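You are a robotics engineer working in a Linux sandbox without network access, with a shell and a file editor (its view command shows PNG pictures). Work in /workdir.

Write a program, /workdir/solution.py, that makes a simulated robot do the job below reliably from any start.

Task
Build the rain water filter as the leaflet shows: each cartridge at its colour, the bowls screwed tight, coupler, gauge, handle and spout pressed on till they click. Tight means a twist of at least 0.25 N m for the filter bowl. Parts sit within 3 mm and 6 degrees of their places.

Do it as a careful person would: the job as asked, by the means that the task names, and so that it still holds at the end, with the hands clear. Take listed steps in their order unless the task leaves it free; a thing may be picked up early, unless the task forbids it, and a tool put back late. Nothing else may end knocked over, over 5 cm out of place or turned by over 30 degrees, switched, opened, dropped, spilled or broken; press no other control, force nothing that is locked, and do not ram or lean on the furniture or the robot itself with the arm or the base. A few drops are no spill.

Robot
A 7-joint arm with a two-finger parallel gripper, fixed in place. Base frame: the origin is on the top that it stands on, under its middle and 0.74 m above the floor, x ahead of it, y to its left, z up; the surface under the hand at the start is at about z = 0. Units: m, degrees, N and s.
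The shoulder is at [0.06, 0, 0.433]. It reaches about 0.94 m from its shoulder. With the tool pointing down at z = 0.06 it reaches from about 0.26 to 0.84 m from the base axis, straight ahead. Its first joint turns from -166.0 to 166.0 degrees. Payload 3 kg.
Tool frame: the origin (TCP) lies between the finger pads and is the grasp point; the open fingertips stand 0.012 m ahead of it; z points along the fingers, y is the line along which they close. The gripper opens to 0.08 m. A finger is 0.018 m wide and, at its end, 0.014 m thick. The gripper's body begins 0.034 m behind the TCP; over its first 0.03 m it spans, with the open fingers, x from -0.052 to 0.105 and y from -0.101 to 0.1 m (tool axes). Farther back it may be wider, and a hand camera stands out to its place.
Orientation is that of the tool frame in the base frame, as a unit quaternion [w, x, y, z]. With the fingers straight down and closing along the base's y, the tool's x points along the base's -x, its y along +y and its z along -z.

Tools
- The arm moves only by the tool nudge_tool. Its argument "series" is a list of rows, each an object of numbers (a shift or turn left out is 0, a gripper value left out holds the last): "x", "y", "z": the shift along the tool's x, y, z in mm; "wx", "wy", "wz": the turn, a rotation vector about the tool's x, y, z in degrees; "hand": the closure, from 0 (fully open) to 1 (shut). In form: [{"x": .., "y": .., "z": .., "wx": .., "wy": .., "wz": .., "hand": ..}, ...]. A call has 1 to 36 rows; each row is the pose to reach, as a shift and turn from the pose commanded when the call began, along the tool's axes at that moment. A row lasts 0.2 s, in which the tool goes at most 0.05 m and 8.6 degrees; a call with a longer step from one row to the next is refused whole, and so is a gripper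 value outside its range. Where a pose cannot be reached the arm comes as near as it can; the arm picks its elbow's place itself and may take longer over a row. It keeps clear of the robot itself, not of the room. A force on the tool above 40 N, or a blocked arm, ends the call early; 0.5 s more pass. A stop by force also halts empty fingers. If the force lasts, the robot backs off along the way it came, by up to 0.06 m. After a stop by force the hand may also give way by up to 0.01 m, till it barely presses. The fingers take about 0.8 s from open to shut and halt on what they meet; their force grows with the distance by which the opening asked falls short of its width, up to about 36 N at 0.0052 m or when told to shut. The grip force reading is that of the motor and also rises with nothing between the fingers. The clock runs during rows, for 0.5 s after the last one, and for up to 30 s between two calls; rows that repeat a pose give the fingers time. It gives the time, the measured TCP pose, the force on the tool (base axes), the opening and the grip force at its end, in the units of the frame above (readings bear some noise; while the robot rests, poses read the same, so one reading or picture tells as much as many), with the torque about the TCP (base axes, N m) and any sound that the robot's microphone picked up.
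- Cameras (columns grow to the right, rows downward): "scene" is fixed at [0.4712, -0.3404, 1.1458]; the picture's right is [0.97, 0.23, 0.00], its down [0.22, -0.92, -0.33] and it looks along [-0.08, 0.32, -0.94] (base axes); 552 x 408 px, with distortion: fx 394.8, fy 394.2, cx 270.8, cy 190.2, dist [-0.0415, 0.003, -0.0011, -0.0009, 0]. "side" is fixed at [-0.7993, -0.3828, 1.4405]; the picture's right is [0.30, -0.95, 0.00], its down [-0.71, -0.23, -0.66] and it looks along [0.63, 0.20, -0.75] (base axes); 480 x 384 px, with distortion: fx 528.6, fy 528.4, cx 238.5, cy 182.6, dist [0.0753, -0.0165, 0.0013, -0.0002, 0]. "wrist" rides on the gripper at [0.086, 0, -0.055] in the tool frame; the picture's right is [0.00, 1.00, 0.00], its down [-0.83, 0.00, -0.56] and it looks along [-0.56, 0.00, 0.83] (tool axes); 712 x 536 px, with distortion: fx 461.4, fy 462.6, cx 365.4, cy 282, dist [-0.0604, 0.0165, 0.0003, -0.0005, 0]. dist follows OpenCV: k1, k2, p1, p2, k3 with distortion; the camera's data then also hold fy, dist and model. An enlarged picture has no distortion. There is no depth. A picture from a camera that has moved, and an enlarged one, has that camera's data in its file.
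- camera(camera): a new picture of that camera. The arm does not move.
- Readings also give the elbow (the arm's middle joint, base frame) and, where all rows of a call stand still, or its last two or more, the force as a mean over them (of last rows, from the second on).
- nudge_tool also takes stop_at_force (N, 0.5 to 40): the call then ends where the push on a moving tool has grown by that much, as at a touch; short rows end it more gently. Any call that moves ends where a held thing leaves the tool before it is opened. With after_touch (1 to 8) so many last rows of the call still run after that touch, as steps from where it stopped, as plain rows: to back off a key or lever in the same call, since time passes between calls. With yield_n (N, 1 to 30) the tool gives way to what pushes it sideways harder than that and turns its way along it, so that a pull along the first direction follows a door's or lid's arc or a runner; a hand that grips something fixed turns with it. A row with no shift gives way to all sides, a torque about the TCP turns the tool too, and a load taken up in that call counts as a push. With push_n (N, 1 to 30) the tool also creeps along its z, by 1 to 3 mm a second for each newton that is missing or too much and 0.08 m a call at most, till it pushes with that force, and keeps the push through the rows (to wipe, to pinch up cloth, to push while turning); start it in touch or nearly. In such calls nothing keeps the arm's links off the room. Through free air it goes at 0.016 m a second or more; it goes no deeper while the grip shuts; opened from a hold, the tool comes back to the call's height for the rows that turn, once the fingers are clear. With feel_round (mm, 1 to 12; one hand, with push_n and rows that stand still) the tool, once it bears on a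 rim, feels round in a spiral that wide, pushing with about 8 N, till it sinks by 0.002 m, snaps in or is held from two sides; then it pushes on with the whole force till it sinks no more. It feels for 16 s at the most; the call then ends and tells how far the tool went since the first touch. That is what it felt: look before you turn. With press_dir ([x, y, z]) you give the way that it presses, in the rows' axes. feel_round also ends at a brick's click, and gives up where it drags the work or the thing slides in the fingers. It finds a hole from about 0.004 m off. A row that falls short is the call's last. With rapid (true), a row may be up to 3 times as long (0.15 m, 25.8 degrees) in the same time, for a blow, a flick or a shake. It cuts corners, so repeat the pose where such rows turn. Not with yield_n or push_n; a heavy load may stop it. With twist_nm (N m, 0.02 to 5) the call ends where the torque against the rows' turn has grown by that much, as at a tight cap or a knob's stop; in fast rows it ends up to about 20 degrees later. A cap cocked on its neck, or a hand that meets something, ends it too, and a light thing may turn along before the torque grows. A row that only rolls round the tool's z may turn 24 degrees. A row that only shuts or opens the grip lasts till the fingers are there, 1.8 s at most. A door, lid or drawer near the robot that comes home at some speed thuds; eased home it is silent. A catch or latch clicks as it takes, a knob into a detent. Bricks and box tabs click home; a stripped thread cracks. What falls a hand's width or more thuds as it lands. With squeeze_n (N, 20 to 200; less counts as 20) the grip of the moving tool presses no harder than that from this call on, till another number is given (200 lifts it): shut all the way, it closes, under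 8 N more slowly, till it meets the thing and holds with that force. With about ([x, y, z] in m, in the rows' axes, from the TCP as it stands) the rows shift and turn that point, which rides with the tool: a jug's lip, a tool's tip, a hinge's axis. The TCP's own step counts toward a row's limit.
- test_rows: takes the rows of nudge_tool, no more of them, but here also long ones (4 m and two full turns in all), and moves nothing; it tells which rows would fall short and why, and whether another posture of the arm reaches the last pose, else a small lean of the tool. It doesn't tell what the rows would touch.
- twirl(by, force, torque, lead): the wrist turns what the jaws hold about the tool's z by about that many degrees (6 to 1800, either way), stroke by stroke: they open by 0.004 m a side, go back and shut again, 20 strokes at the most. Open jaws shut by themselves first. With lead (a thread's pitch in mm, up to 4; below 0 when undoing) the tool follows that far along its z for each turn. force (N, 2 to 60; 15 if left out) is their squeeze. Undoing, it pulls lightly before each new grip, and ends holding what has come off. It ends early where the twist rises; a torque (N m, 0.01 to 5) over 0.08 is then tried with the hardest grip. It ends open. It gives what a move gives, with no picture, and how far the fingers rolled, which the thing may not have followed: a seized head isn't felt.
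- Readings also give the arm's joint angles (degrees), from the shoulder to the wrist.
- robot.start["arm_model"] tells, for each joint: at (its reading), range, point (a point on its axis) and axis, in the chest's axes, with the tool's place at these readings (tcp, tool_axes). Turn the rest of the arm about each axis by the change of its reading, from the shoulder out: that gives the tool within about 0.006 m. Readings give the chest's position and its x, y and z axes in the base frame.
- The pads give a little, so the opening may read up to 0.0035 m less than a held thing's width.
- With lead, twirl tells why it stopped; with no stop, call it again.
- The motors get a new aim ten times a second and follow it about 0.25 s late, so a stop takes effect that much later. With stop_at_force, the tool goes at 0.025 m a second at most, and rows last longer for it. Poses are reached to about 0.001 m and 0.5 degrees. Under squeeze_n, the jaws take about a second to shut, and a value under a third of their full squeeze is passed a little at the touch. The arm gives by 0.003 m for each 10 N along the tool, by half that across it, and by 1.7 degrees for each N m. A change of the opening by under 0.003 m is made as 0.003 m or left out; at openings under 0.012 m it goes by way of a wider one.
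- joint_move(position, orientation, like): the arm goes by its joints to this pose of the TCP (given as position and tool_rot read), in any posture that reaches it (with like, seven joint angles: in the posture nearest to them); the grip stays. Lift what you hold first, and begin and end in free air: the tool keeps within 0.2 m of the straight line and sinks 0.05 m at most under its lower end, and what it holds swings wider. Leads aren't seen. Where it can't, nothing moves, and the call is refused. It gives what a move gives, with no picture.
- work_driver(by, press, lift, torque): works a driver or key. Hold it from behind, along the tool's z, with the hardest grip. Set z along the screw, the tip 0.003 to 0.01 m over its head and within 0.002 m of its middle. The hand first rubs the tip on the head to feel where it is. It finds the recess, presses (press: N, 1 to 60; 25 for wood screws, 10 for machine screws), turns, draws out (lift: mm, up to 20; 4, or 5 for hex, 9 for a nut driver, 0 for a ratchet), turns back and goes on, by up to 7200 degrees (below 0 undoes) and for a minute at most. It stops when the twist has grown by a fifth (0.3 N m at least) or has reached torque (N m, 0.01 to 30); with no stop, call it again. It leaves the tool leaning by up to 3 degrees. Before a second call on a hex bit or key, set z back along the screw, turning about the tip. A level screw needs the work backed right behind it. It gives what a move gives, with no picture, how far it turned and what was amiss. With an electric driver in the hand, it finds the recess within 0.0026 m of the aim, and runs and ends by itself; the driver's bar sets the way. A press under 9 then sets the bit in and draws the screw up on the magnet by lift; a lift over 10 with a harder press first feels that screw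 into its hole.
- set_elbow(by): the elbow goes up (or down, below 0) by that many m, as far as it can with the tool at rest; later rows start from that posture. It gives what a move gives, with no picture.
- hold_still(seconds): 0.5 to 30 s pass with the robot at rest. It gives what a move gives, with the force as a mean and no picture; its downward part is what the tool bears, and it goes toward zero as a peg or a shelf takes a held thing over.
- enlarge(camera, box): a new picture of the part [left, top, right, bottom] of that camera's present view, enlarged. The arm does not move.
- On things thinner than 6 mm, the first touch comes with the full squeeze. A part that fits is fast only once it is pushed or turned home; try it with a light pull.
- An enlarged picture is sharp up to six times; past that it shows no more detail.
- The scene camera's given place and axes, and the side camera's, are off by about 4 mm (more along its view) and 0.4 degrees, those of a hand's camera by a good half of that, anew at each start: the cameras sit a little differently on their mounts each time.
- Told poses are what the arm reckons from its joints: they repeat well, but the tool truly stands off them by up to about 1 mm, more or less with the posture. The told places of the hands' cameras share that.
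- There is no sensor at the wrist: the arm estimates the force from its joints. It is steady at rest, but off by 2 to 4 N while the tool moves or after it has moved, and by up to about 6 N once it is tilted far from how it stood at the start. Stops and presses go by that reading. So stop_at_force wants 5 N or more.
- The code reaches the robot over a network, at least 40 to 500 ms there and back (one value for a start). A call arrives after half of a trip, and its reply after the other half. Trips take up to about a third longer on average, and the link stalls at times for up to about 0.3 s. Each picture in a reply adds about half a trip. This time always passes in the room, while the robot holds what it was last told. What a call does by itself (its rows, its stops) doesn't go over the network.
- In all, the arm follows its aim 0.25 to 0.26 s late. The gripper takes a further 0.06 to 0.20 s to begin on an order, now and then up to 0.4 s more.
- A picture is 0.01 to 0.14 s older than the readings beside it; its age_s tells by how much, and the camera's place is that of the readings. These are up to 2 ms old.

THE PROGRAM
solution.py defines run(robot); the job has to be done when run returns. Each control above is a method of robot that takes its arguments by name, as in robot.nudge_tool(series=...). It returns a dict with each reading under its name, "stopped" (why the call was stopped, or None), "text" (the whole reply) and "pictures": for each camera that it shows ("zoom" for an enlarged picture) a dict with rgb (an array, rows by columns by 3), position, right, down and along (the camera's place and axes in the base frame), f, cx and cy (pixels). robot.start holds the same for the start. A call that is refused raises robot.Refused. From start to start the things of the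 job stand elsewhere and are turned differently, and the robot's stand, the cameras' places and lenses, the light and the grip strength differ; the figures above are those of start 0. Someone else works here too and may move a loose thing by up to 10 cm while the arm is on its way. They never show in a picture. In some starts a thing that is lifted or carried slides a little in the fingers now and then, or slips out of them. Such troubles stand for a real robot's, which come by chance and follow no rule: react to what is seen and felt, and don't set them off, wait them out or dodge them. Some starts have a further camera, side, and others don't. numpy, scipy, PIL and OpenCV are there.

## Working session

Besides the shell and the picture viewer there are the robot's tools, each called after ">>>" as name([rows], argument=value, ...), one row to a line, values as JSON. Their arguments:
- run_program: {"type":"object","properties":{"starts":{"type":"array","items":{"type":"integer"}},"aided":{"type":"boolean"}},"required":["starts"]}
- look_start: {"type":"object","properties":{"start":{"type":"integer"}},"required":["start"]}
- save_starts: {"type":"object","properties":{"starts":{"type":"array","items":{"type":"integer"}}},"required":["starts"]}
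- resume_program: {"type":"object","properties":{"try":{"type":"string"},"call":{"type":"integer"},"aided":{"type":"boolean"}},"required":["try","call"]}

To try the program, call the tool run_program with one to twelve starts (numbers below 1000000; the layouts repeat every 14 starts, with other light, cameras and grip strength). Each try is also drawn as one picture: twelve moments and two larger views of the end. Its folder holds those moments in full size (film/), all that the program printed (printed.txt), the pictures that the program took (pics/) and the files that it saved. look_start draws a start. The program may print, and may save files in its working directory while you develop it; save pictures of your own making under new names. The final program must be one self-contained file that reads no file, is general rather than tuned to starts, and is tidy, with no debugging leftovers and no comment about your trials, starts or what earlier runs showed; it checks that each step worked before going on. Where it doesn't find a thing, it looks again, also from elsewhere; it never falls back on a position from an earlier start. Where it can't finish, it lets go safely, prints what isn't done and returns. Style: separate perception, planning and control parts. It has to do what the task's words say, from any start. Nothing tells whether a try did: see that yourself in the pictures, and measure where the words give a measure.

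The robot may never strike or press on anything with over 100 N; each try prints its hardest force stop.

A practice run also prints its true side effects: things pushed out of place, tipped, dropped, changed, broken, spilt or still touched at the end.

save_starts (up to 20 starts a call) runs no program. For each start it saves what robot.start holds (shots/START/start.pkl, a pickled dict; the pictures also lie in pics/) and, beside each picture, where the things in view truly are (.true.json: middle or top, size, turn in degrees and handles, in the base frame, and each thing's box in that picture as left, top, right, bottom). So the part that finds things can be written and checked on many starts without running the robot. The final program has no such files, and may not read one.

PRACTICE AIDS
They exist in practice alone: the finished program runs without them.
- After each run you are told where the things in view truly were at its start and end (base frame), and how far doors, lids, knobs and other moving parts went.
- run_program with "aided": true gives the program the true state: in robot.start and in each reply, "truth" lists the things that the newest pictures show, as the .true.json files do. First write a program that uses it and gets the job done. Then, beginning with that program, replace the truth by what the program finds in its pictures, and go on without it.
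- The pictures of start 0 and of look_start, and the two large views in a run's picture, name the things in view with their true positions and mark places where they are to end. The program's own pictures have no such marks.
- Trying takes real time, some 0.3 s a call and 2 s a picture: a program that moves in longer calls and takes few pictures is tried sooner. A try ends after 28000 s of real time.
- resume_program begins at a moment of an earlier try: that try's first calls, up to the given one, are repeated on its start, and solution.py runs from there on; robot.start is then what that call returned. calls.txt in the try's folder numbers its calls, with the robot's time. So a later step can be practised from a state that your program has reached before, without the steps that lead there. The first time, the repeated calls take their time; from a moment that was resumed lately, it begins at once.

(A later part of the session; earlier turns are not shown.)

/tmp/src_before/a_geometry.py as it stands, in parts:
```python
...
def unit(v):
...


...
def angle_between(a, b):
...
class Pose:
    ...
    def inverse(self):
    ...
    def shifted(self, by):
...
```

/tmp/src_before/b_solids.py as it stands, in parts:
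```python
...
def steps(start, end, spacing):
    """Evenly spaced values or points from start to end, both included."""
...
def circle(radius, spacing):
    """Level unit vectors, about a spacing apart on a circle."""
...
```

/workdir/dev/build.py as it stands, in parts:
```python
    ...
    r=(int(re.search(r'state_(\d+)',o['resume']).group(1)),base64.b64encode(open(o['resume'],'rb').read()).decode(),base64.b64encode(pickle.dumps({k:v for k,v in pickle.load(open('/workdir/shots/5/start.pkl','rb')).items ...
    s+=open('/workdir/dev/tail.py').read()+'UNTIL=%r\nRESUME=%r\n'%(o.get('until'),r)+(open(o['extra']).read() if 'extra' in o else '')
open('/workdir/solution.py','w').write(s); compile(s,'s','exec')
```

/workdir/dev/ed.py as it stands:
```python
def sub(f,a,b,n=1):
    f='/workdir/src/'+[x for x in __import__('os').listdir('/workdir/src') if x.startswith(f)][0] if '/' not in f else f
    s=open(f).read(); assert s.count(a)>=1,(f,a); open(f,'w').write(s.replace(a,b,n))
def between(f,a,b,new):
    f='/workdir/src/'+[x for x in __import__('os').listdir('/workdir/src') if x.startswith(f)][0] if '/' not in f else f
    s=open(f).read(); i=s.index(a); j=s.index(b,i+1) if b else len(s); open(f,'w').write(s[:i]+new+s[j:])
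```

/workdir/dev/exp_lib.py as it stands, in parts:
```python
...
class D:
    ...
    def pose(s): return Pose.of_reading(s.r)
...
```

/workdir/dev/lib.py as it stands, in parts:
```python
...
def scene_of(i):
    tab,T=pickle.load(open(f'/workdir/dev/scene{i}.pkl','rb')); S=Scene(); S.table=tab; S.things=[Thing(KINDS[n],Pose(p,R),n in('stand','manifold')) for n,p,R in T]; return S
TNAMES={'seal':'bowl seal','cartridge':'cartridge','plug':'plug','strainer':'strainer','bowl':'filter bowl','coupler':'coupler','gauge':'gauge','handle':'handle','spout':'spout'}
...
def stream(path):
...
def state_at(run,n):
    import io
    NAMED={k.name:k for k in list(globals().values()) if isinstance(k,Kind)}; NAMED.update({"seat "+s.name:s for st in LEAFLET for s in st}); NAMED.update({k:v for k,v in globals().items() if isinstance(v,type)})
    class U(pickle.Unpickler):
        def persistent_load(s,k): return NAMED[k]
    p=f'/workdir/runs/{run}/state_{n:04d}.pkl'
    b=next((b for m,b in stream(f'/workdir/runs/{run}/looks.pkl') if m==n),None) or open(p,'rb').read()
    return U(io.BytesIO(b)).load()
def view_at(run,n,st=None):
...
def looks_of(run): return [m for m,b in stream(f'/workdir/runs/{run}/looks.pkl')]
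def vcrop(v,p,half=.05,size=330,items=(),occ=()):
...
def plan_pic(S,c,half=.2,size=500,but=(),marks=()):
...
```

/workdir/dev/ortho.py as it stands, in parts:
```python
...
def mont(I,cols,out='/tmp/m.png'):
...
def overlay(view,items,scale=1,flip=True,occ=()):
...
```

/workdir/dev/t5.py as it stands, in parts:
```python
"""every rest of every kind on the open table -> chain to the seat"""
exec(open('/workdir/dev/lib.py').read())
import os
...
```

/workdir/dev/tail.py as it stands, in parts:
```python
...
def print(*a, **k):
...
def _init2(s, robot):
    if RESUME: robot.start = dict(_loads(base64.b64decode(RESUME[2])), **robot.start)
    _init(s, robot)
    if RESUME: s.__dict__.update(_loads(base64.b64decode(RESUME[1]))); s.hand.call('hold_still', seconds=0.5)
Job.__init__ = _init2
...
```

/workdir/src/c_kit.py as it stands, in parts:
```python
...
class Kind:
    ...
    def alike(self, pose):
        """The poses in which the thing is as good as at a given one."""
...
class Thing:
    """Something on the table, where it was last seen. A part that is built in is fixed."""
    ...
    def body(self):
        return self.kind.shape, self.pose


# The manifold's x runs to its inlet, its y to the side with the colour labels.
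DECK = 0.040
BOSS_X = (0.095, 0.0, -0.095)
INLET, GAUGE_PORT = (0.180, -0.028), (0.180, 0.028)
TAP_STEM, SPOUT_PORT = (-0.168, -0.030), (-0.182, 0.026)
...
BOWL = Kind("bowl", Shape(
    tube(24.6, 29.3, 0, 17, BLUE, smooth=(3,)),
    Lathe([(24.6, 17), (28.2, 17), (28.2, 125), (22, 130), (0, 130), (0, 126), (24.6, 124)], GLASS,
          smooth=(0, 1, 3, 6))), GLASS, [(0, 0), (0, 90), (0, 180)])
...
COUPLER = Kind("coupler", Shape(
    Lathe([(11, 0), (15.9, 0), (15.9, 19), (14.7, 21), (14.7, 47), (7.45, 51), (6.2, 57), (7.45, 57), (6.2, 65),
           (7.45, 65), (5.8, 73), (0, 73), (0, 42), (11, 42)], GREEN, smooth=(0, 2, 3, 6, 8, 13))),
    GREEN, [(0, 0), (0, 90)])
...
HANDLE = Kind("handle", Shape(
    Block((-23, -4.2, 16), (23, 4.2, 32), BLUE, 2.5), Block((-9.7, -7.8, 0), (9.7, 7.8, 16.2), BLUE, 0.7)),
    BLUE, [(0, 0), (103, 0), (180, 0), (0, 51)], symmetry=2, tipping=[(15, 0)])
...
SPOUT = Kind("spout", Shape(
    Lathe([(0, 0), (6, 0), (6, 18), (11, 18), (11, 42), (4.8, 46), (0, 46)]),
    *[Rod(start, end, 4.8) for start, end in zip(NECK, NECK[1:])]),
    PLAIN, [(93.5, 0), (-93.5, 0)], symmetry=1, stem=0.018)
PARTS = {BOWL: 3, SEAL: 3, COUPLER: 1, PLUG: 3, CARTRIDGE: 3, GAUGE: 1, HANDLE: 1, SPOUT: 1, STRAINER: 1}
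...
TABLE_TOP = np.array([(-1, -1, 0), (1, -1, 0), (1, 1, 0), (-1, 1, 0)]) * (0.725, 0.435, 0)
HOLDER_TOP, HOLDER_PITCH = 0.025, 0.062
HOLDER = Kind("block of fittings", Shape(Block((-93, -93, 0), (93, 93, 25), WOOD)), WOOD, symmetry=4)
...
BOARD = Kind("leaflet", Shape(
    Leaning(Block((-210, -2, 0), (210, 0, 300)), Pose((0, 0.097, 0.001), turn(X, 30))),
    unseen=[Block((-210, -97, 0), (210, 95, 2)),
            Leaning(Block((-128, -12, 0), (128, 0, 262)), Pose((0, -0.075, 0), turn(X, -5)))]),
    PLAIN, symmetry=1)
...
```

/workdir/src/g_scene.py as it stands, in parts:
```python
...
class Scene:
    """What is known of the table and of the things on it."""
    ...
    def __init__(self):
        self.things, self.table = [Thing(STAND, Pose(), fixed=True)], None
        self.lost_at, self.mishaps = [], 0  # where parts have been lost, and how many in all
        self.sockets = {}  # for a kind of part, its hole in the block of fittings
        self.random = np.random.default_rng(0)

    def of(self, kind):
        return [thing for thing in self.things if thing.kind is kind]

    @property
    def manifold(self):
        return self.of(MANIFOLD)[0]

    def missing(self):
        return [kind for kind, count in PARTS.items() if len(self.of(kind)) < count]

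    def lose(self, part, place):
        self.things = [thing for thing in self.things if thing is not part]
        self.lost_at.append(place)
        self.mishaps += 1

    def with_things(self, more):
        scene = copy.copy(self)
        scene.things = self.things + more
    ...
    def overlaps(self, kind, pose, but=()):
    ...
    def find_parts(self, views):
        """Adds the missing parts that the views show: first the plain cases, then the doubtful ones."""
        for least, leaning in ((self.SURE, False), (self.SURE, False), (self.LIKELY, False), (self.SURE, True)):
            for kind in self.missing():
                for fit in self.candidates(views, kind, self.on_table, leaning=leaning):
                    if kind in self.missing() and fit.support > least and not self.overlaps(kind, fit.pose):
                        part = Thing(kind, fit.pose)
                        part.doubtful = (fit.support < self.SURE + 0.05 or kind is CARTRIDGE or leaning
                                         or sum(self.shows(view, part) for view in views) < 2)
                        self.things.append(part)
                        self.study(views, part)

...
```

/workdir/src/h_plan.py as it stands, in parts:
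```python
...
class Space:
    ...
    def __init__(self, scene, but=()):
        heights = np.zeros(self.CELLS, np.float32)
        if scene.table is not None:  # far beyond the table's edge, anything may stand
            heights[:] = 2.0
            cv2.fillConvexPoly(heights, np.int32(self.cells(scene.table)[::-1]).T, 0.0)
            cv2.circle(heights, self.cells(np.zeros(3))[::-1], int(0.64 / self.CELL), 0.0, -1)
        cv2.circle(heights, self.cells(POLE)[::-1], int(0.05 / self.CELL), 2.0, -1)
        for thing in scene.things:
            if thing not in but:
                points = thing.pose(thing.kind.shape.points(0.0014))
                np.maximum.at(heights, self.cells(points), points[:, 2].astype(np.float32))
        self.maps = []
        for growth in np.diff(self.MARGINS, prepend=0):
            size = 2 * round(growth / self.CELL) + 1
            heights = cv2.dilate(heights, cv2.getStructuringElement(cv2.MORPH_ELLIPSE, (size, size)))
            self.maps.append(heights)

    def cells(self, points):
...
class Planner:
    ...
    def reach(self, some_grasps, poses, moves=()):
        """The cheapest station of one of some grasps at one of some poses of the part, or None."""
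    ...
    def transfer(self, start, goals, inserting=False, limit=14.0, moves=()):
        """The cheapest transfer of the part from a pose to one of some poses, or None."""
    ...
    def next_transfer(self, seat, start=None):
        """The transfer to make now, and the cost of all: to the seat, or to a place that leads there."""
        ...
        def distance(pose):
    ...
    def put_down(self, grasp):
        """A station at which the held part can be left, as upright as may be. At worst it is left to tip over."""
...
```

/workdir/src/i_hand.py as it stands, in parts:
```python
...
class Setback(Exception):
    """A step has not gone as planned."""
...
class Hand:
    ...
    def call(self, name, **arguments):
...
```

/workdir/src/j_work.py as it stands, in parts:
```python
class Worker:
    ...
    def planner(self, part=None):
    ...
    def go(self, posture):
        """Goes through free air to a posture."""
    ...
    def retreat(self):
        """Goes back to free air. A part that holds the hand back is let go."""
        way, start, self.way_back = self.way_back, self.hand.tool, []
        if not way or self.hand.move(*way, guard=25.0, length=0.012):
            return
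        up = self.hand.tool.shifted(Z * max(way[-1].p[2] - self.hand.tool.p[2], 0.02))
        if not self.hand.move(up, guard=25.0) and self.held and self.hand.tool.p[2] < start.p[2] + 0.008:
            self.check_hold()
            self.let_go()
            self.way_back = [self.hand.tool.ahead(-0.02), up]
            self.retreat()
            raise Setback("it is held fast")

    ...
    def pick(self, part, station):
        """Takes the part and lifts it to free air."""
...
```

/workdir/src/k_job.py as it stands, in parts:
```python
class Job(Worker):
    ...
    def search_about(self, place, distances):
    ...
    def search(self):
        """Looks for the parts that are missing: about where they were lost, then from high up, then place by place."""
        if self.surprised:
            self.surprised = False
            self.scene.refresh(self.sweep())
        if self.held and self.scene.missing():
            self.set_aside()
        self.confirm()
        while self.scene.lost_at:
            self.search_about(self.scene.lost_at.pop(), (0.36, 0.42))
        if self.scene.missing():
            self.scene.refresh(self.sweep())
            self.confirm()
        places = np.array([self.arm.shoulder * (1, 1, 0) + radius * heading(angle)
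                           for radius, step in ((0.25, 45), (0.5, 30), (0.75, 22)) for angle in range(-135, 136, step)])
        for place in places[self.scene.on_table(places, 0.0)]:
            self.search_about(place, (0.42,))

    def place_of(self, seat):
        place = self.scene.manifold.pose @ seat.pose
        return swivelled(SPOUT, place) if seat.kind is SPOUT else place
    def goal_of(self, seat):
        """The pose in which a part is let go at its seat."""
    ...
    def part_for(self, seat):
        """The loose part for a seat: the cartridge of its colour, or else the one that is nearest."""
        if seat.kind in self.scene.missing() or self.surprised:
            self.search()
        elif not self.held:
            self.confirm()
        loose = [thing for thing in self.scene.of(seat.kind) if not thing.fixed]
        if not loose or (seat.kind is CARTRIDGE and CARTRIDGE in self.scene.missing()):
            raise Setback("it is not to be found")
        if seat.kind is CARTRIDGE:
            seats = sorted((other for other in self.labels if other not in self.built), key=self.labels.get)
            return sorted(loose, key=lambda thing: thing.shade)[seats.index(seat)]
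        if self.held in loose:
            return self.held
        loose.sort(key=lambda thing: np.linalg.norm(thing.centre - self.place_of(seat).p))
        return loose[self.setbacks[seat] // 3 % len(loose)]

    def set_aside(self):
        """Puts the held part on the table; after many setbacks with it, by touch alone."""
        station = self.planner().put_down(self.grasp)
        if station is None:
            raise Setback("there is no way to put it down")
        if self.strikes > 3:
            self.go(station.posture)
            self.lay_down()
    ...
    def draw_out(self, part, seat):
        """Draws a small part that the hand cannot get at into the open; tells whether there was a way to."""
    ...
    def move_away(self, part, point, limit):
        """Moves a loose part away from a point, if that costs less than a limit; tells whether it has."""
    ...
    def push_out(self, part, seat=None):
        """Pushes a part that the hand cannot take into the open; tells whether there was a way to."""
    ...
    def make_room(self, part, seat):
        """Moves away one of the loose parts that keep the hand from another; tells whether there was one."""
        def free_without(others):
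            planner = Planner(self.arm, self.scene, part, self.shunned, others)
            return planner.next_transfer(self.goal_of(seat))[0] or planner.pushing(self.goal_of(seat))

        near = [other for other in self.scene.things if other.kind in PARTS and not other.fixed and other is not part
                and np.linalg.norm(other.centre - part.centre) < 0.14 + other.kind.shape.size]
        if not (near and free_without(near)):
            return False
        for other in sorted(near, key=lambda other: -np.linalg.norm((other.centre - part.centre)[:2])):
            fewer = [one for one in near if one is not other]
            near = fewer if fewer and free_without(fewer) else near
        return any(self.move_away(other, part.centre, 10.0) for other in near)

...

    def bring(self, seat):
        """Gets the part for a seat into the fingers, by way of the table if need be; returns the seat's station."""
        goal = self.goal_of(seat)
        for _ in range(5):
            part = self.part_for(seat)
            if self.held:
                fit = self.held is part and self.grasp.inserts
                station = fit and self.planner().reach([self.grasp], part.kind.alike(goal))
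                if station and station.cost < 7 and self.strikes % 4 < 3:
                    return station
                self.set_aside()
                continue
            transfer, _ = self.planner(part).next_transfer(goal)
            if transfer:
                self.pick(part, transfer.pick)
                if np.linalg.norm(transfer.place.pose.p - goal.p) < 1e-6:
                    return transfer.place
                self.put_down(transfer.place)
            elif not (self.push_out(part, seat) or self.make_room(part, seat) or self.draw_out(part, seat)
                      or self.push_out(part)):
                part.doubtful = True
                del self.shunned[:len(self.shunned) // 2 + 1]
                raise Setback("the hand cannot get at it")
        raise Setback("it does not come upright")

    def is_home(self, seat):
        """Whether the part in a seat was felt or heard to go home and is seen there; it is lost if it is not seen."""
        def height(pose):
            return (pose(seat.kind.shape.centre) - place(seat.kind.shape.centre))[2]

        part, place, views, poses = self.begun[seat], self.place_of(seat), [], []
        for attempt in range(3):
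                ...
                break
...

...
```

View /tmp/m.png

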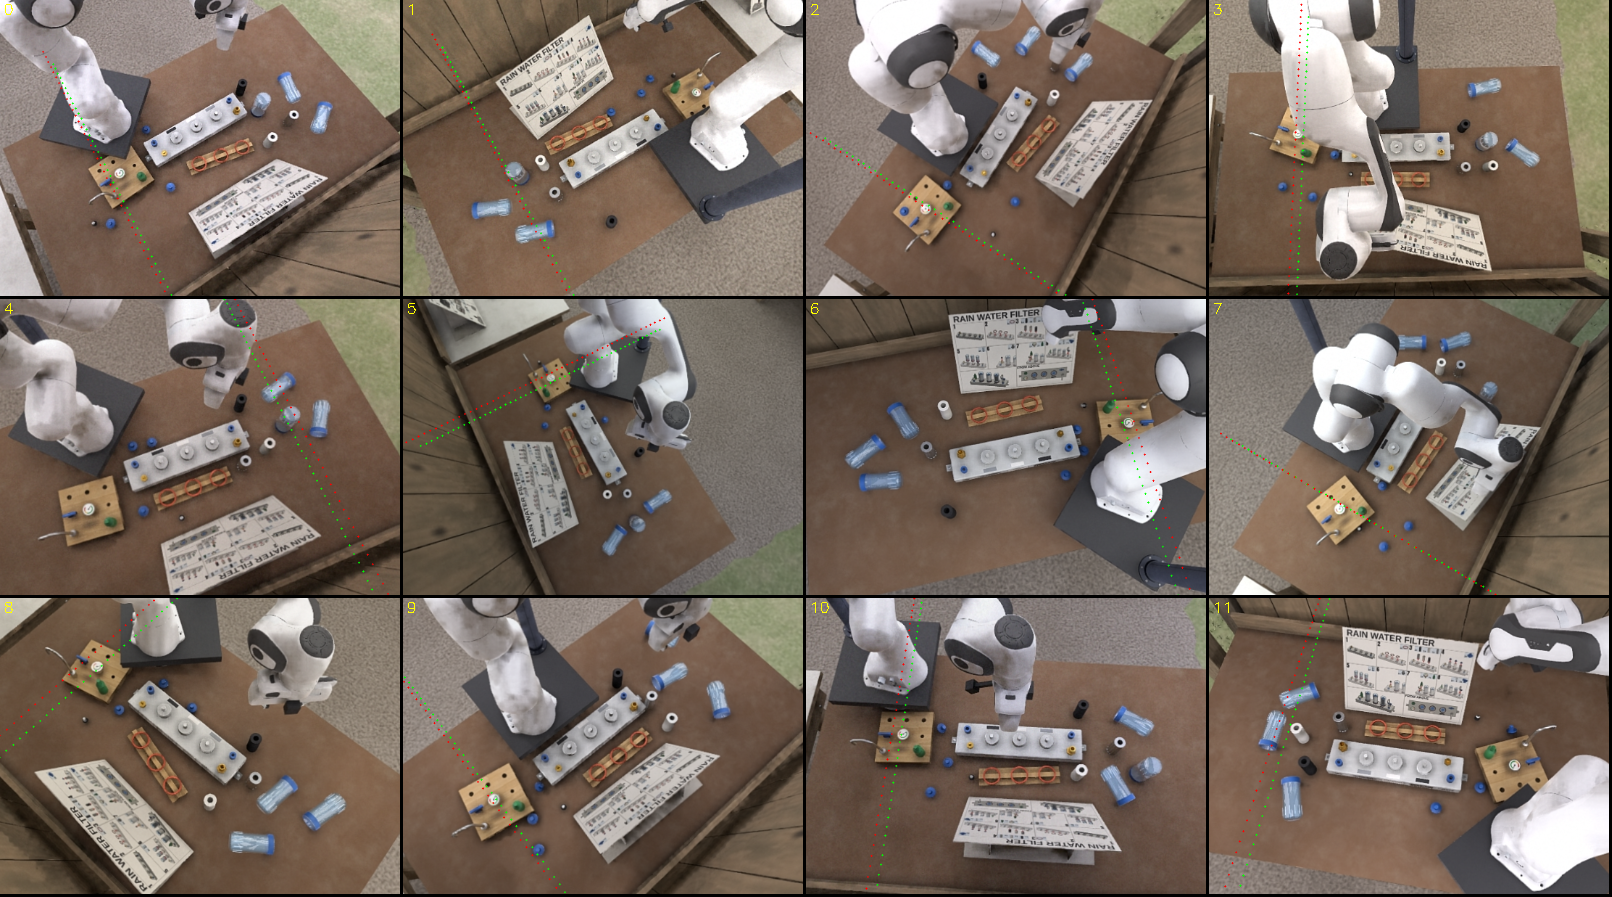

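```bash
cd /workdir && cat > /tmp/e.py <<'E'
exec(open('/workdir/dev/ed.py').read())
sub('c','''HOLDER_TOP, HOLDER_PITCH''','''LEDGE_WIDTH, LEDGE_TOP = 0.042, 0.085  # along the table's far edge
HOLDER_TOP, HOLDER_PITCH''')
sub('g','''    def missing(self):''','''    @property
    def ledge(self):
        """The corners of the ledge along the table's far edge."""
        near, far = sorted((self.table[[0, 1]], self.table[[3, 2]]), key=lambda edge: np.linalg.norm(edge.mean(0)))
        return np.concatenate([far, (far + LEDGE_WIDTH * unit(near - far))[::-1]])

    def missing(self):''')
sub('h','''            cv2.circle(heights, self.cells(np.zeros(3))[::-1], int(0.64 / self.CELL), 0.0, -1)
''','''            cv2.circle(heights, self.cells(np.zeros(3))[::-1], int(0.64 / self.CELL), 0.0, -1)
            cv2.fillConvexPoly(heights, np.int32(self.cells(scene.ledge)[::-1]).T, LEDGE_TOP)
''')
sub('/workdir/dev/lib.py',"S=Scene(); S.table=tab;","S=Scene(); S.table=tab if np.linalg.norm(tab[1]-tab[0])>1 else np.roll(tab,1,0);")

sub('k','''        loose.sort(key=lambda thing: np.linalg.norm(thing.centre - self.place_of(seat).p))
        return loose[self.setbacks[seat] // 3 % len(loose)]
''','''        loose.sort(key=lambda thing: np.linalg.norm(thing.centre - self.place_of(seat).p))
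        return loose[0 if loose[0] in self.lying_on(seat) else self.setbacks[seat] // 3 % len(loose)]

    def lying_on(self, seat):
        """The loose parts that take up the room which a part needs on its way into a seat."""
        place = self.place_of(seat)
        points = np.concatenate([place(seat.kind.shape.points(0.003)) + Z * lift for lift in steps(0, 0.03, 0.005)])
        return [part for part in self.scene.loose_near(place.p, 0.03) if part is not self.held
                and part.kind.shape.distance(part.pose.inverse()(points)).min() < 0]
''')
sub('g','''    def lose(self, part, place):''','''    def loose_near(self, point, distance):
        return [thing for thing in self.things if thing.kind in PARTS and not thing.fixed
                and np.linalg.norm(thing.centre - point) < distance + thing.kind.shape.size]

    def lose(self, part, place):''')
sub('k','''        near = [other for other in self.scene.things if other.kind in PARTS and not other.fixed and other is not part
                and np.linalg.norm(other.centre - part.centre) < 0.14 + other.kind.shape.size]
''','''        near = [other for other in self.scene.loose_near(part.centre, 0.14) if other is not part]
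''')
between('k','    def bring(self, seat):','    def is_home(','''    def give_up_on(self, part, seat):
        """Doubts what is known about a part that the hand cannot get at, and about its neighbours; or forgets it."""
        for other in self.scene.loose_near(part.centre, 0.08):
            other.doubtful = True
            if self.setbacks[seat] % 3 == 1:
                self.scene.lose(other, other.centre)
        del self.shunned[:len(self.shunned) // 2 + 1]
        raise Setback(f"the hand cannot get at the {part.kind.name}")

    def bring(self, seat):
        """Gets the part for a seat into the fingers, by way of the table if need be; returns the seat's station."""
        goal = self.goal_of(seat)
        for _ in range(6):
            part = self.part_for(seat)
            in_the_way = [other for other in self.lying_on(seat) if other is not part]
            if self.held:
                fit = self.held is part and self.grasp.inserts and not in_the_way
                station = fit and self.planner().reach([self.grasp], part.kind.alike(goal))
                if station and station.cost < 7 and self.strikes % 4 < 3:
                    return station
                self.set_aside()
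            elif in_the_way:
                if not (self.move_away(in_the_way[0], goal.p, 14.0) or self.push_out(in_the_way[0])):
                    self.give_up_on(in_the_way[0], seat)
            elif transfer := self.planner(part).next_transfer(goal)[0]:
                self.pick(part, transfer.pick)
                if np.linalg.norm(transfer.place.pose.p - goal.p) < 1e-6:
                    return transfer.place
                self.put_down(transfer.place)
            elif not (self.push_out(part, seat) or self.make_room(part, seat) or self.draw_out(part, seat)
                      or self.push_out(part)):
                self.give_up_on(part, seat)
        raise Setback("it does not come upright")

''')
E
python /tmp/e.py; python -V; for r in 100 102; do echo == $r; grep -v "correction\|refused\|find_parts\|press \|twist\|fit_held" runs/042_start$r/log.txt | sed -n '/===== strainer/,$p' | cut -c1-135 | grep ">>\|STOP.*limit\|study\|joint_move" | uniq -f2 | head -60; done
```

```text
Python 3.13.15
== 100
 823 1623 >> DROP strainer start [ 399. -228.  162.]
 826 1626 >> strainer: it has slipped out of the fingers
 830 1633 study strainer [ 406. -185.    8.] doubt True shade 0.00
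 832 1636 study strainer [ 406. -186.    9.] doubt False shade 0.00
 887 1759 joint_move STOP the held thing left the tool; the commanded pose is now the measured o thud F [-0.6, 2.1, 2.5] p [0.6138, -0.
 888 1760 >> coupler: it has slipped out of the fingers
 890 1765 study coupler [ 613. -138.   16.] doubt True shade 0.00
 892 1767 study coupler [ 613. -138.   16.] doubt False shade 0.00
 900 1781 >> coupler: something is in the way
 909 1798 nudge_tool STOP stopped in row 2: the force on the tool passed its limit at 72 N (the  None F [-1.0, 1.2, -1.1] p [0.6127, -0
 919 1816 nudge_tool STOP stopped in row 7: the force on the tool passed its limit at 40 N (the  None F [-1.9, -0.7, 0.5] p [0.6135, -0
 919 1816 >> coupler: something is in the way
 920 1817 nudge_tool STOP stopped in row 2: the force on the tool passed its limit at 40 N (the  None F [-1.9, 0.5, -0.8] p [0.6131, -0
 974 1945 >> DROP gauge mid [515. 327. 373.]
 977 1949 >> gauge: it has slipped out of the fingers
 982 1962 study gauge [578. 632.  20.] doubt True shade 0.00
1009 2004 study gauge [ 141. -404.   16.] doubt True shade 0.00
1114 2162 >> gauge: it is not to be found
1137 2196 study gauge [ 142. -399.   16.] doubt True shade 0.00
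1244 2349 >> gauge: it is not to be found
1267 2384 study gauge [ 145. -406.   25.] doubt True shade 0.00
1372 2524 >> gauge: it is not to be found
1394 2558 study gauge [ 143. -402.   20.] doubt True shade 0.00
1501 2711 >> gauge: it is not to be found
1523 2744 study gauge [ 141. -402.   14.] doubt True shade 0.00
1587 2836 study gauge [ 143. -402.   20.] doubt True shade 0.00
1629 2896 >> gauge: it is not to be found
1714 3015 study gauge [ 141. -411.   17.] doubt True shade 0.00
1756 3072 >> gauge: it is not to be found
1756 3072 >> GIVEN UP gauge
1770 3151 >> DROP spout mid [431. 160. 387.]
1773 3154 >> spout: it has slipped out of the fingers
1775 3159 study spout [349. 111.  25.] doubt True shade 0.00
1779 3171 study spout [350. 111.  21.] doubt False shade 0.00
1850 3271 >> spout: it lies otherwise than it seemed
1857 3283 >> spout: something is in the way
1917 3401 >> spout: no way there
1958 3508 >> DROP handle start [ 112. -341.  172.]
1961 3511 >> handle: it has slipped out of the fingers
1967 3520 study handle [ 123. -343.   41.] doubt False shade 0.00
2008 3575 study gauge [ 582. -586.   20.] doubt True shade 0.00
2024 3610 study gauge [ 105. -368.   26.] doubt True shade 0.00
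2073 3676 >> handle: something is in the way
2118 3745 study spout [ 158. -377.   85.] doubt False shade 0.00
2173 3831 >> spout: it lies otherwise than it seemed
2243 3984 >> The filter is built.
== 102
 683 1371 >> DROP strainer mid [645. 212. 295.]
 686 1373 >> strainer: it has slipped out of the fingers
 688 1376 study strainer [627. 204.   9.] doubt True shade 0.00
 690 1379 study strainer [627. 204.   9.] doubt False shade 0.00
 714 1431 >> strainer: it lies otherwise than it seemed
 787 1567 >> DROP coupler start [ 361. -400.  164.]
 790 1570 >> coupler: it has slipped out of the fingers
 792 1573 study coupler [ 415. -385.   16.] doubt True shade 0.00
 794 1576 study coupler [ 414. -385.   16.] doubt False shade 0.00
 864 1737 >> DROP gauge start [ 158. -234.  162.]
 867 1741 >> gauge: it has slipped out of the fingers
 872 1748 study gauge [ 162. -246.   44.] doubt True shade 0.00
 896 1793 study gauge [ 159. -236.   27.] doubt True shade 0.00
 905 1809 study gauge [ 158. -235.   28.] doubt False shade 0.00
 978 2032 >> DROP spout mid [ 270. -115.  294.]
 981 2035 >> spout: it has slipped out of the fingers
 984 2040 study spout [ 559. -140.    9.] doubt True shade 0.00
1016 2081 >> spout: the hand cannot get at it
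1037 2122 >> DROP handle end [285. -69. 164.]
1040 2125 >> handle: it has slipped out of the fingers
1045 2132 study handle [286. -75.  76.] doubt True shade 0.00
1050 2144 study handle [279. -63.  67.] doubt False shade 0.00
1101 2215 >> spout: the hand cannot get at it
1103 2218 >> GIVEN UP spout
1104 2223 >> The filter is built.
```

```bash
cd /workdir && sed -n '/^ 892/,/^ 935/p' runs/042_start100/log.txt | grep -v "correction\|refused" | cut -c1-190 | head -30; python dev/calls.py 042_start100 897 910 20| cut -c1-210; cat > /tmp/a.py <<'E'
exec(open('/workdir/dev/lib.py').read())
ims=[]
for run,n,k in (('042_start100',892,COUPLER),('042_start100',899,COUPLER),('042_start100',1850,SPOUT),('042_start102',1016,SPOUT),('042_start102',1103,SPOUT),('042_start100',2072,HANDLE)):
    L=looks_of(run); n=max(m for m in L if m<=n); st=state_at(run,n); v=view_at(run,n,st); t=st['scene'].of(k)[0]
    ims.append(vcrop(v,t.centre,.14,440,[t.body]+[x.body for x in st['scene'].of(BOARD)]))
mont(ims,3)
E
python /tmp/a.py
```

```text
 892 1767 find_again coupler [ 628.6 -171.    15.7] d [-0.3  0.1  0.3] tilt 90
 892 1767 study coupler [ 613. -138.   16.] doubt False shade 0.00
 896 1774 enter cost 0.8 tilt 15 w 29 pitch 75 p [ 612. -137.   19.] q [  0.  29. -13. 128. -19.  16.  71.]
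 897 1775 find_again coupler [ 628.8 -170.    16.2] d [0.2 1.  0.5] tilt 90
 899 1779 find_again coupler [ 629.3 -170.    16.1] d [ 0.5  0.  -0.1] tilt 90
 900 1781 nudge_tool STOP stopped in row 6: the force on the tool changed by as much as was aske None F [0.4, 0.4, -0.9] p [0.6128, -0.1356, 0.0279]
 900 1781 >> coupler: something is in the way
 901 1786 ===== coupler [794 MB]
 904 1789 enter cost 1.0 tilt 15 w 29 pitch 75 p [ 613. -136.   16.] q [-26.  29.  11. 125. -47.  23.  91.]
 905 1790 find_again coupler [ 629.  -169.7   15.9] d [-0.3  0.3 -0.2] tilt 90
 907 1795 find_again coupler [ 629.  -169.6   15.9] d [ 0.1  0.  -0. ] tilt 90
 908 1797 nudge_tool STOP stopped in row 7: the force on the tool changed by as much as was aske None F [-3.5, 0.4, 1.1] p [0.6131, -0.1353, 0.026]
 908 1797 >> coupler: something is in the way
 909 1798 nudge_tool STOP stopped in row 2: the force on the tool passed its limit at 72 N (the  None F [-1.0, 1.2, -1.1] p [0.6127, -0.1355, 0.0223]
 910 1802 ===== coupler [794 MB]
 915 1808 enter cost 1.7 tilt 15 w 29 pitch 75 p [ 613. -136.   16.] q [-79.  67.  71. 121. -95.  67. 107.]
 916 1809 find_again coupler [ 628.8 -169.4   15.8] d [-0.3  0.2 -0.1] tilt 90
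 918 1814 find_again coupler [ 629.1 -169.7   15.1] d [ 0.4 -0.3 -0.7] tilt 90
 919 1816 nudge_tool STOP stopped in row 7: the force on the tool passed its limit at 40 N (the  None F [-1.9, -0.7, 0.5] p [0.6135, -0.1371, 0.0294]
 919 1816 >> coupler: something is in the way
 920 1817 nudge_tool STOP stopped in row 2: the force on the tool passed its limit at 40 N (the  None F [-1.9, 0.5, -0.8] p [0.6131, -0.1368, 0.0264]
 921 1820 ===== coupler [794 MB]
 925 1826 enter cost 1.4 tilt 15 w 29 pitch 90 p [ 611. -137.   25.] q [-37.  29.  21. 131.   2.  11.  43.]
 926 1827 find_again coupler [ 628.7 -170.5   16.1] d [-0.4 -0.7  1. ] tilt 90
 928 1831 find_again coupler [ 628.9 -170.4   16.3] d [0.1 0.1 0.1] tilt 90
 930 1835 shut gap 30.7 force 31.2
 938 1856 enter cost 2.6 tilt 90 w 29 pitch 90 p [243. 310.  87.] q [ 70.  45.   2. 105. -21. 119.  -9.]
 939 1859 fit_held coupler 0.66 d [-0.7  0.8 -0.4] [-0.3 -0.   0. ]
 941 1870 fit_held coupler 0.67 d [-0.6  0.3  0.4] [-0.1  0.3 -0.1]
 943 1882 nudge_tool STOP stopped in row 35: the force on the tool changed by as much as was ask None F [-2.3, 2.2, 5.3] p [0.2435, 0.3104, 0.0899]
898 nudge 16 t2074.7 {'x': 27.0, 'y': 0.9, 'z': 101.6, 'wx': 0.3, 'wy': -0.3, 'wz': 0.5} {'stop_at_force': 11.0} p [ 612.7 -135.5   58.7] F [-0.3  1.6 -0.5] T [-0.21, -0.09, -0.19] gap 40.0  
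900 nudge 8 t2077.9 {'x': 10.4, 'y': 0.5, 'z': 38.4, 'wx': -0.3, 'wz': 0.1} {'stop_at_force': 11.0} p [ 612.8 -135.6   27.9] F [ 0.4  0.4 -0.9] T [-0.11, -0.12, -0.05] gap 40.0 stopped in row 6: th 
901 nudge 15 t2085.1 {'x': -35.2, 'y': 0.9, 'z': -131.3, 'wx': 0.3, 'wy': -0.1, 'wz': -0.1} {'stop_at_force': 25.0} p [ 613.2 -135.1  163.8] F [-0.2 -0.4 -0.3] T [-0.01, -0.08, 0.03] gap 40.0  
902 joint 0 t2087.7 {} {} p [ 566.  -367.4  267.1] F [ 1.3  1.7 -0.1] T [-0.15, 0.08, -0.08] gap 40.0  
903 joint 0 t2089.0 {} {} p [ 613.1 -135.4  163.3] F [-0.1 -0.3 -0.6] T [0.01, -0.15, -0.02] gap 40.0  
906 nudge 16 t2095.5 {'x': 27.9, 'y': -0.1, 'z': 101.0, 'wy': 0.6, 'wz': 0.1} {'stop_at_force': 11.0} p [ 613.  -135.7   59.2] F [-0.2 -0.4 -0.4] T [-0.11, -0.02, 0.06] gap 40.0  
908 nudge 9 t2099.0 {'x': 11.0, 'y': 0.1, 'z': 41.8, 'wy': -0.2, 'wz': 0.2} {'stop_at_force': 11.0} p [ 613.1 -135.3   26. ] F [-3.5  0.4  1.1] T [0.0, -0.55, 0.07] gap 40.0 stopped in row 7: th 
909 nudge 15 t2100.3 {'x': -36.0, 'y': 1.7, 'z': -133.1, 'wx': 0.8, 'wy': 0.1, 'wz': -0.2} {'stop_at_force': 25.0} p [ 612.7 -135.5   22.3] F [-1.   1.2 -1.1] T [-0.11, -0.32, -0.01] gap 40.0 stopped in row 2: 
910 nudge 19 t2106.9 {'x': -36.0, 'y': 6.2, 'z': -136.8} {'stop_at_force': 25.0} p [ 614.3 -134.7  164.4] F [-0.7  0.  -0.6] T [-0.03, -0.25, -0.03] gap 40.0  
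```

View /tmp/m.png

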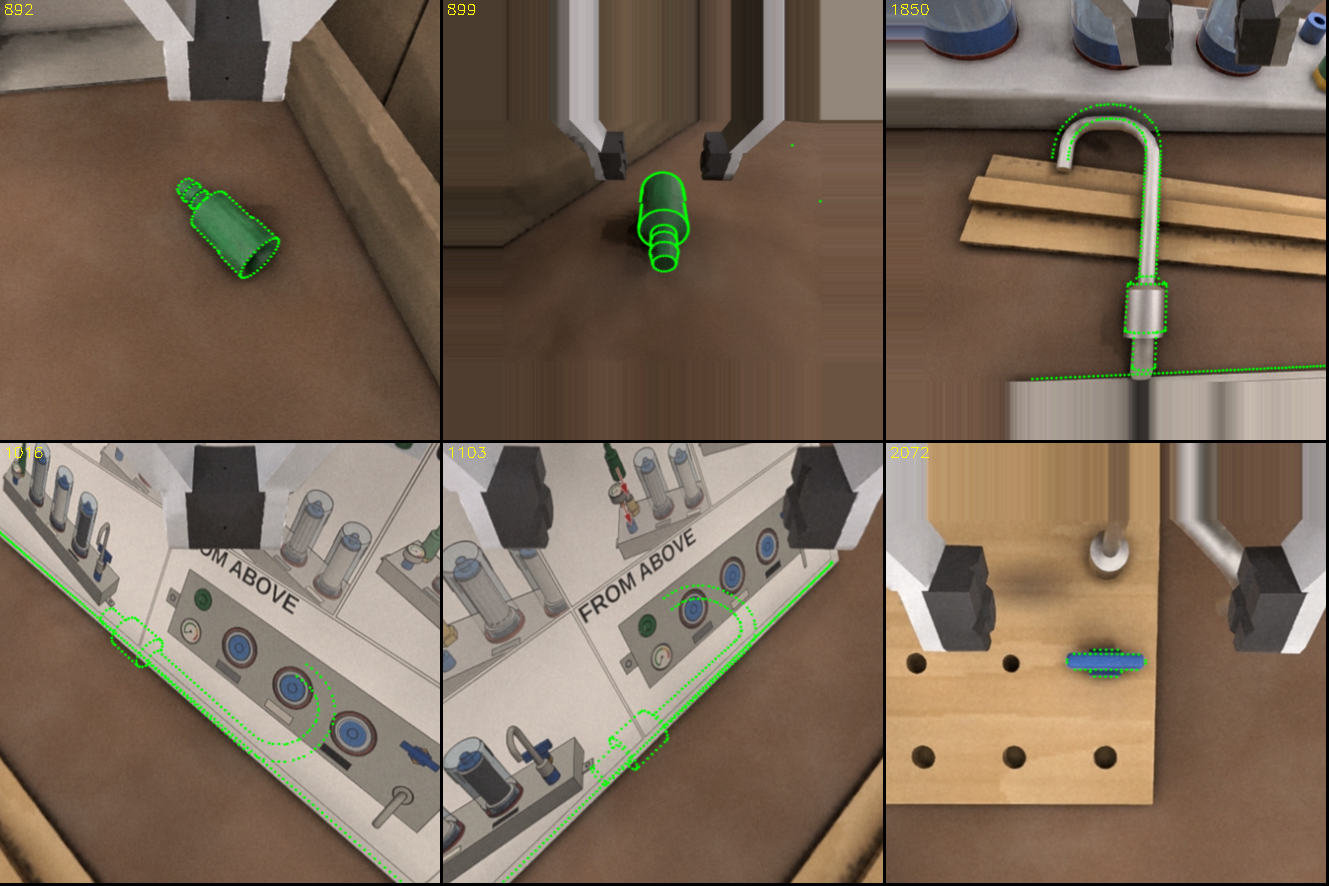

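```bash
cd /workdir && cat > /tmp/a.py <<'E'
exec(open('/workdir/dev/lib.py').read())
for n,name,kw,r in stream('/workdir/runs/042_start100/calls.pkl'):
    if n in (908,909,919,920): print(n,[round(x['z'],1) for x in kw['series'][:9]],r['stopped'],r['position'],np.round(r['joint angles']))
    if n==908: print(r['text'])
    if n>921: break
E
python /tmp/a.py; python dev/stops.py 2>&1 | tail -5 | cut -c1-200; cat dev/stops.py
```

```text
908 [0.6, 7.5, 14.4, 21.2, 28.1, 35.0, 41.8, 41.8, 41.8] stopped in row 7: the force on the tool changed by as much as was asked; the commanded pose now lies on the row's line, as far along as the tool got [0.6131, -0.1353, 0.026] [-14.  50.  -3. 114. -56.  10. 104.]
time_s: 2099.0
position: [0.6131, -0.1353, 0.026]
tool_rot: [0.114, 0.532, 0.837, -0.064]
ft_force: [-3.5, 0.4, 1.1]
torque: [0.0, -0.55, 0.07]
finger_gap: 0.04
grip_force: 0.1
joint angles: [-14.2, 49.5, -3.2, 114.3, -55.8, 9.9, 103.5]
elbow: [0.3441, -0.0769, 0.5748]
joints allow a turn about the tool's z of: [110.0, -320.0]
chest position: [-0.0002, -0.0002, 0.4329]
chest axes: [[1.0, 0.0, 0.0001], [0.0, 1.0, 0.0], [-0.0001, 0.0, 1.0]]
stopped in row 7: the force on the tool changed by as much as was asked; the commanded pose now lies on the row's line, as far along as the tool got
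909 [9.8, -1.2, -12.2, -23.2, -34.2, -45.2, -56.1, -67.1, -78.1] stopped in row 2: the force on the tool passed its limit at 72 N (the readings are from after the stop); the commanded pose is now the measured one [0.6127, -0.1355, 0.0223] [-14.  50.  -4. 114. -57.   7. 105.]
919 [0.5, 7.3, 14.2, 21.1, 27.9, 34.8, 41.7, 41.7, 41.7] stopped in row 7: the force on the tool passed its limit at 40 N (the readings are from after the stop); the commanded pose is now the measured one [0.6135, -0.1371, 0.0294] [ -69.   75.   55.  112. -105.   57.  112.]
920 [6.8, 13.6, 2.6, -8.4, -19.4, -30.4, -41.4, -52.4, -63.3] stopped in row 2: the force on the tool passed its limit at 40 N (the readings are from after the stop); the commanded pose is now the measured one [0.6131, -0.1368, 0.0264] [ -69.   75.   54.  112. -106.   56.  113.]
import pickle,sys
for run in sys.argv[1:]:
    f=open(f'/workdir/runs/{run}/calls.pkl','rb')
    while True:
        try: n,name,kw,r=pickle.load(f)
        except EOFError: break
        s=r.get('stopped') or ''
        if 'its limit' in s or 'block' in s: print(run,n,name,r['position'],s[:75])
```

```bash
cd /workdir && cat > /tmp/e.py <<'E'
exec(open('/workdir/dev/ed.py').read())
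sub('j','''        """Goes back to free air. A part that holds the hand back is let go."""
        way, start, self.way_back = self.way_back, self.hand.tool, []
''','''        """Goes back to free air, and nowhere lower than it is. A part that holds the hand back is let go."""
        start = self.hand.tool
        way, self.way_back = [pose.shifted(Z * max(start.p[2] - pose.p[2], 0.0)) for pose in self.way_back], []
''')
sub('g','''        self.sockets = {}''','''        self.refuted = []  # parts that may have been seen amiss, and are not to be found like that again
        self.sockets = {}''')
sub('g','''                    if kind in self.missing() and fit.support > least and not self.overlaps(kind, fit.pose):
                        part = Thing(kind, fit.pose)
''','''                    part = Thing(kind, fit.pose)
                    needed = self.PLAIN_TO_SEE if any(map(part.lies_like, self.refuted)) else least
                    if kind in self.missing() and fit.support > needed and not self.overlaps(kind, fit.pose):
''')
sub('c','''        return self.kind.shape, self.pose

''','''        return self.kind.shape, self.pose

    def lies_like(self, other):
        return (self.kind is other.kind and np.linalg.norm(self.centre - other.centre) < 0.02
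                and angle_between(self.pose.axis, other.pose.axis) < 15)

''')
between('k','    def give_up_on(','    def bring(','''    def give_up_on(self, part, seat):
        """Doubts what is known of a part that the hand cannot get at and of its neighbours, or has them sought anew."""
        anew = self.setbacks[seat] % 3 == 1
        self.scene.refuted += [part] * anew
        for other in self.scene.loose_near(part.centre, 0.08):
            other.doubtful = True
            if anew:
                self.scene.lose(other, other.centre)
        del self.shunned[:len(self.shunned) // 2 + 1]
        raise Setback(f"the hand cannot get at the {part.kind.name}")

''')
sub('k','''            self.search_about(place, (0.42,))
''','''            self.search_about(place, (0.42,))
        if self.scene.missing():
            self.scene.refuted.clear()
''')
sub('/workdir/dev/tail.py',"s.hand.call('hold_still', seconds=0.5)","s.hand.call('hold_still', seconds=0.5); s.scene.__dict__.setdefault('refuted', [])")
sub('/workdir/dev/lib.py',"    return U(io.BytesIO(b)).load()","    st=U(io.BytesIO(b)).load(); st['scene'].__dict__.setdefault('refuted',[]); return st")
E
python /tmp/e.py; grep -v "correction\|refused\|find_parts\|press \|twist" runs/042_start98/log.txt | sed -n '/^ 428/,/^ 636/p' | cut -c1-150 | grep -v "find_again" | head -50
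```

```text
 428  883 height_at plug 0.0
 428  883 ===== bowl 3 [699 MB]
 432  892 enter cost 0.4 tilt 30 w 59 pitch 30 p [619. 224. 117.] q [21. 43. -0. 85.  5. 81.  7.]
 437  900 shut gap 58.0 force 35.5
 439  903 nudge_tool STOP stopped in row 5: the held thing left the tool; the commanded pose is  None F [-0.3, 2.5, -0.9] p [0.6193, 0.2239, 0.1891]
 440  904 >> bowl 3: it has slipped out of the fingers
 440  904 ===== bowl 3 [699 MB]
 442  906 study bowl [591. 311.  29.] doubt True shade 0.00
 444  909 study bowl [591. 311.  29.] doubt False shade 0.00
 448  913 enter cost 1.7 tilt 61 w 59 pitch 30 p [578. 362.  33.] q [ 56.  59. -11.  75. -39.  89. -41.]
 453  920 shut gap 57.3 force 34.7
 459  932 enter cost 0.6 tilt 30 w 59 pitch 30 p [316.   9. 170.] q [   1.  -26.    5.  157.   -3.   78. -189.]
 460  934 fit_held bowl 0.67 d [ 0.3 -0.5  0.6] [ 0.4 -0.4 -0.2]
 462  941 fit_held bowl 0.68 d [-0.7 -0.2  0.4] [ 0.1 -0.4 -0. ]
 464  945 fit_held bowl 0.70 d [0.2 0.1 0. ] [ 0.   0.1 -0. ]
 466  952 nudge_tool STOP stopped in row 27: the force on the tool changed by as much as was ask None F [-0.5, 0.6, -1.0] p [0.3152, 0.0081, 0.1725]
 473  963 height_at bowl 5.3
 476  989 enter cost 4.1 tilt 30 w 59 pitch 30 p [311.   8. 158.] q [  4. -12.   5. 164. -12.  57. -13.]
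 479  993 shut gap 58.2 force 17.1
 483  999 shut gap 57.3 force 17.6
 487 1007 shut gap 58.2 force 17.5
 491 1015 shut gap 58.2 force 17.6
 495 1022 shut gap 57.3 force 17.6
 499 1031 shut gap 58.2 force 17.6
 503 1039 shut gap 58.3 force 17.8
 507 1047 shut gap 57.3 force 16.8
 511 1055 shut gap 58.3 force 17.5
 515 1063 shut gap 58.2 force 17.7
 519 1071 shut gap 57.4 force 18.0
 524 1081 shut gap 58.2 force 17.5
 529 1090 shut gap 58.3 force 17.2
 530 1092 nudge_tool STOP stopped in row 6: the torque grew by the amount asked; the commanded p None F [-0.8, 2.4, 1.5] p [0.3107, 0.0071, 0.1585]
 531 1094 shut gap 58.3 force 34.9
 537 1102 height_at bowl 0.8
 537 1102 ===== bowl 2 [699 MB]
 541 1105 enter cost 1.5 tilt 33 w 59 pitch 60 p [757. 313.  34.] q [-6. 63. 35. 74.  4. 46. 63.]
 546 1116 shut gap 57.4 force 35.1
 551 1132 enter cost 1.3 tilt 60 w 59 pitch 60 p [383.  76. 166.] q [  15.   10.   -1.  125.   -1.  105. -181.]
 552 1133 fit_held bowl 0.59 d [-0.3  0.4 -0.3] [-0.  -0.4  0.1]
 554 1141 fit_held bowl 0.66 d [-0.9 -0.  -1.2] [-0.   0.2  0.1]
 556 1145 fit_held bowl 0.69 d [-1.  -0.1 -0.3] [ 0. -0. -0.]
 558 1151 nudge_tool STOP stopped in row 25: the force on the tool changed by as much as was ask None F [-2.4, 1.9, 0.9] p [0.3839, 0.0757, 0.1673]
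 562 1161 nudge_tool STOP stopped in row 3: it sank and bears again, or is held from two sides;  None F [-2.0, 1.2, 1.3] p [0.3839, 0.0756, 0.1674]
 570 1174 height_at bowl None
 573 1179 height_at bowl 7.9
 576 1186 enter cost 2.1 tilt 0 w 59 pitch 0 p [378.  75. 158.] q [  9. -14.   6. 169.   3.  25. -49.]
 579 1192 shut gap 57.4 force 17.5
 584 1209 shut gap 58.3 force 17.9
 588 1221 shut gap 58.3 force 17.5
 592 1234 shut gap 57.4 force 17.7
```

```bash
cd /workdir && grep -v "correction\|refused\|find_parts\|press \|twist" runs/042_start98/log.txt | sed -n '/^ 613/,$p' | cut -c1-170 | head -24; cat > /tmp/a.py <<'E'
exec(open('/workdir/dev/lib.py').read())
run='042_start98'; L=looks_of(run); ims=[]
for n in [m for m in L if m>613][:8:2]+[L[-1]]:
    st=state_at(run,n); v=view_at(run,n,st); im=cv2.resize(overlay(v,[t.body for t in st['scene'].of(BOWL)],1,False),(480,360))[::-1,::-1].copy(); cv2.putText(im,str(n),(3,14),0,.5,(0,255,255),1); ims.append(im)
S=st['scene']; b=[t for t in S.of(BOWL) if not t.fixed][0]; print(b.pose.p,b.pose.axis,b.centre)
ims.append(cv2.resize(plan_pic(S,(.7,.2),.35,480),(480,360)))
mont(ims,3)
E
python /tmp/a.py
```

```text
 613 1284 height_at bowl -0.6
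 613 1284 ===== bowl 1 [699 MB]
 617 1288 enter cost 2.2 tilt 33 w 59 pitch 75 p [869. 195.  38.] q [  8.  55.   6.  83.  -2.   8. -73.]
 618 1290 find_again bowl [891.  303.7  29.4] d [-0.7 -2.8 -0.3] tilt 90
 618 1290 >> bowl 1: it lies otherwise than it seemed
 619 1291 ===== bowl 1 [699 MB]
 622 1293 enter cost 2.3 tilt 33 w 59 pitch 60 p [869. 192.  34.] q [ -1.  65.  18.  65.  18.  31. -93.]
 623 1295 find_again bowl [891.1 302.7  29.9] d [ 0.1 -1.   0.4] tilt 91
 625 1298 find_again bowl [891.4 304.   29.2] d [ 0.3  1.2 -0.7] tilt 91
 627 1301 shut gap 57.3 force 35.1
 629 1306 nudge_tool STOP stopped in row 6: the held thing left the tool; the commanded pose is  None F [-0.9, 3.1, 0.1] p [0.8695, 0.1925, 0.1103]
 630 1308 >> bowl 1: it has slipped out of the fingers
 630 1308 ===== bowl 1 [699 MB]
 634 1315 study bowl [907. 231.  29.] doubt False shade 0.00
 634 1317 >> bowl 1: the hand cannot get at it
 634 1317 ===== bowl 1 [699 MB]
 636 1321 find_again bowl [913.4 295.6  29.9] d [-0.9 -0.2  0.7] tilt 90
 636 1321 study bowl [905. 231.  29.] doubt False shade 0.00
 636 1324 >> bowl 1: the hand cannot get at it
 636 1324 ===== bowl 1 [699 MB]
 638 1329 find_again bowl [914.7 295.9  29.7] d [ 1.3  0.3 -0.2] tilt 91
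 638 1329 study bowl [906. 232.  29.] doubt False shade 0.00
 638 1332 >> bowl 1: the hand cannot get at it
 638 1332 ===== bowl 1 [699 MB]
[0.913  0.2968 0.0306] [-0.1233 -0.9922 -0.0171] [0.905  0.2323 0.0294]
```

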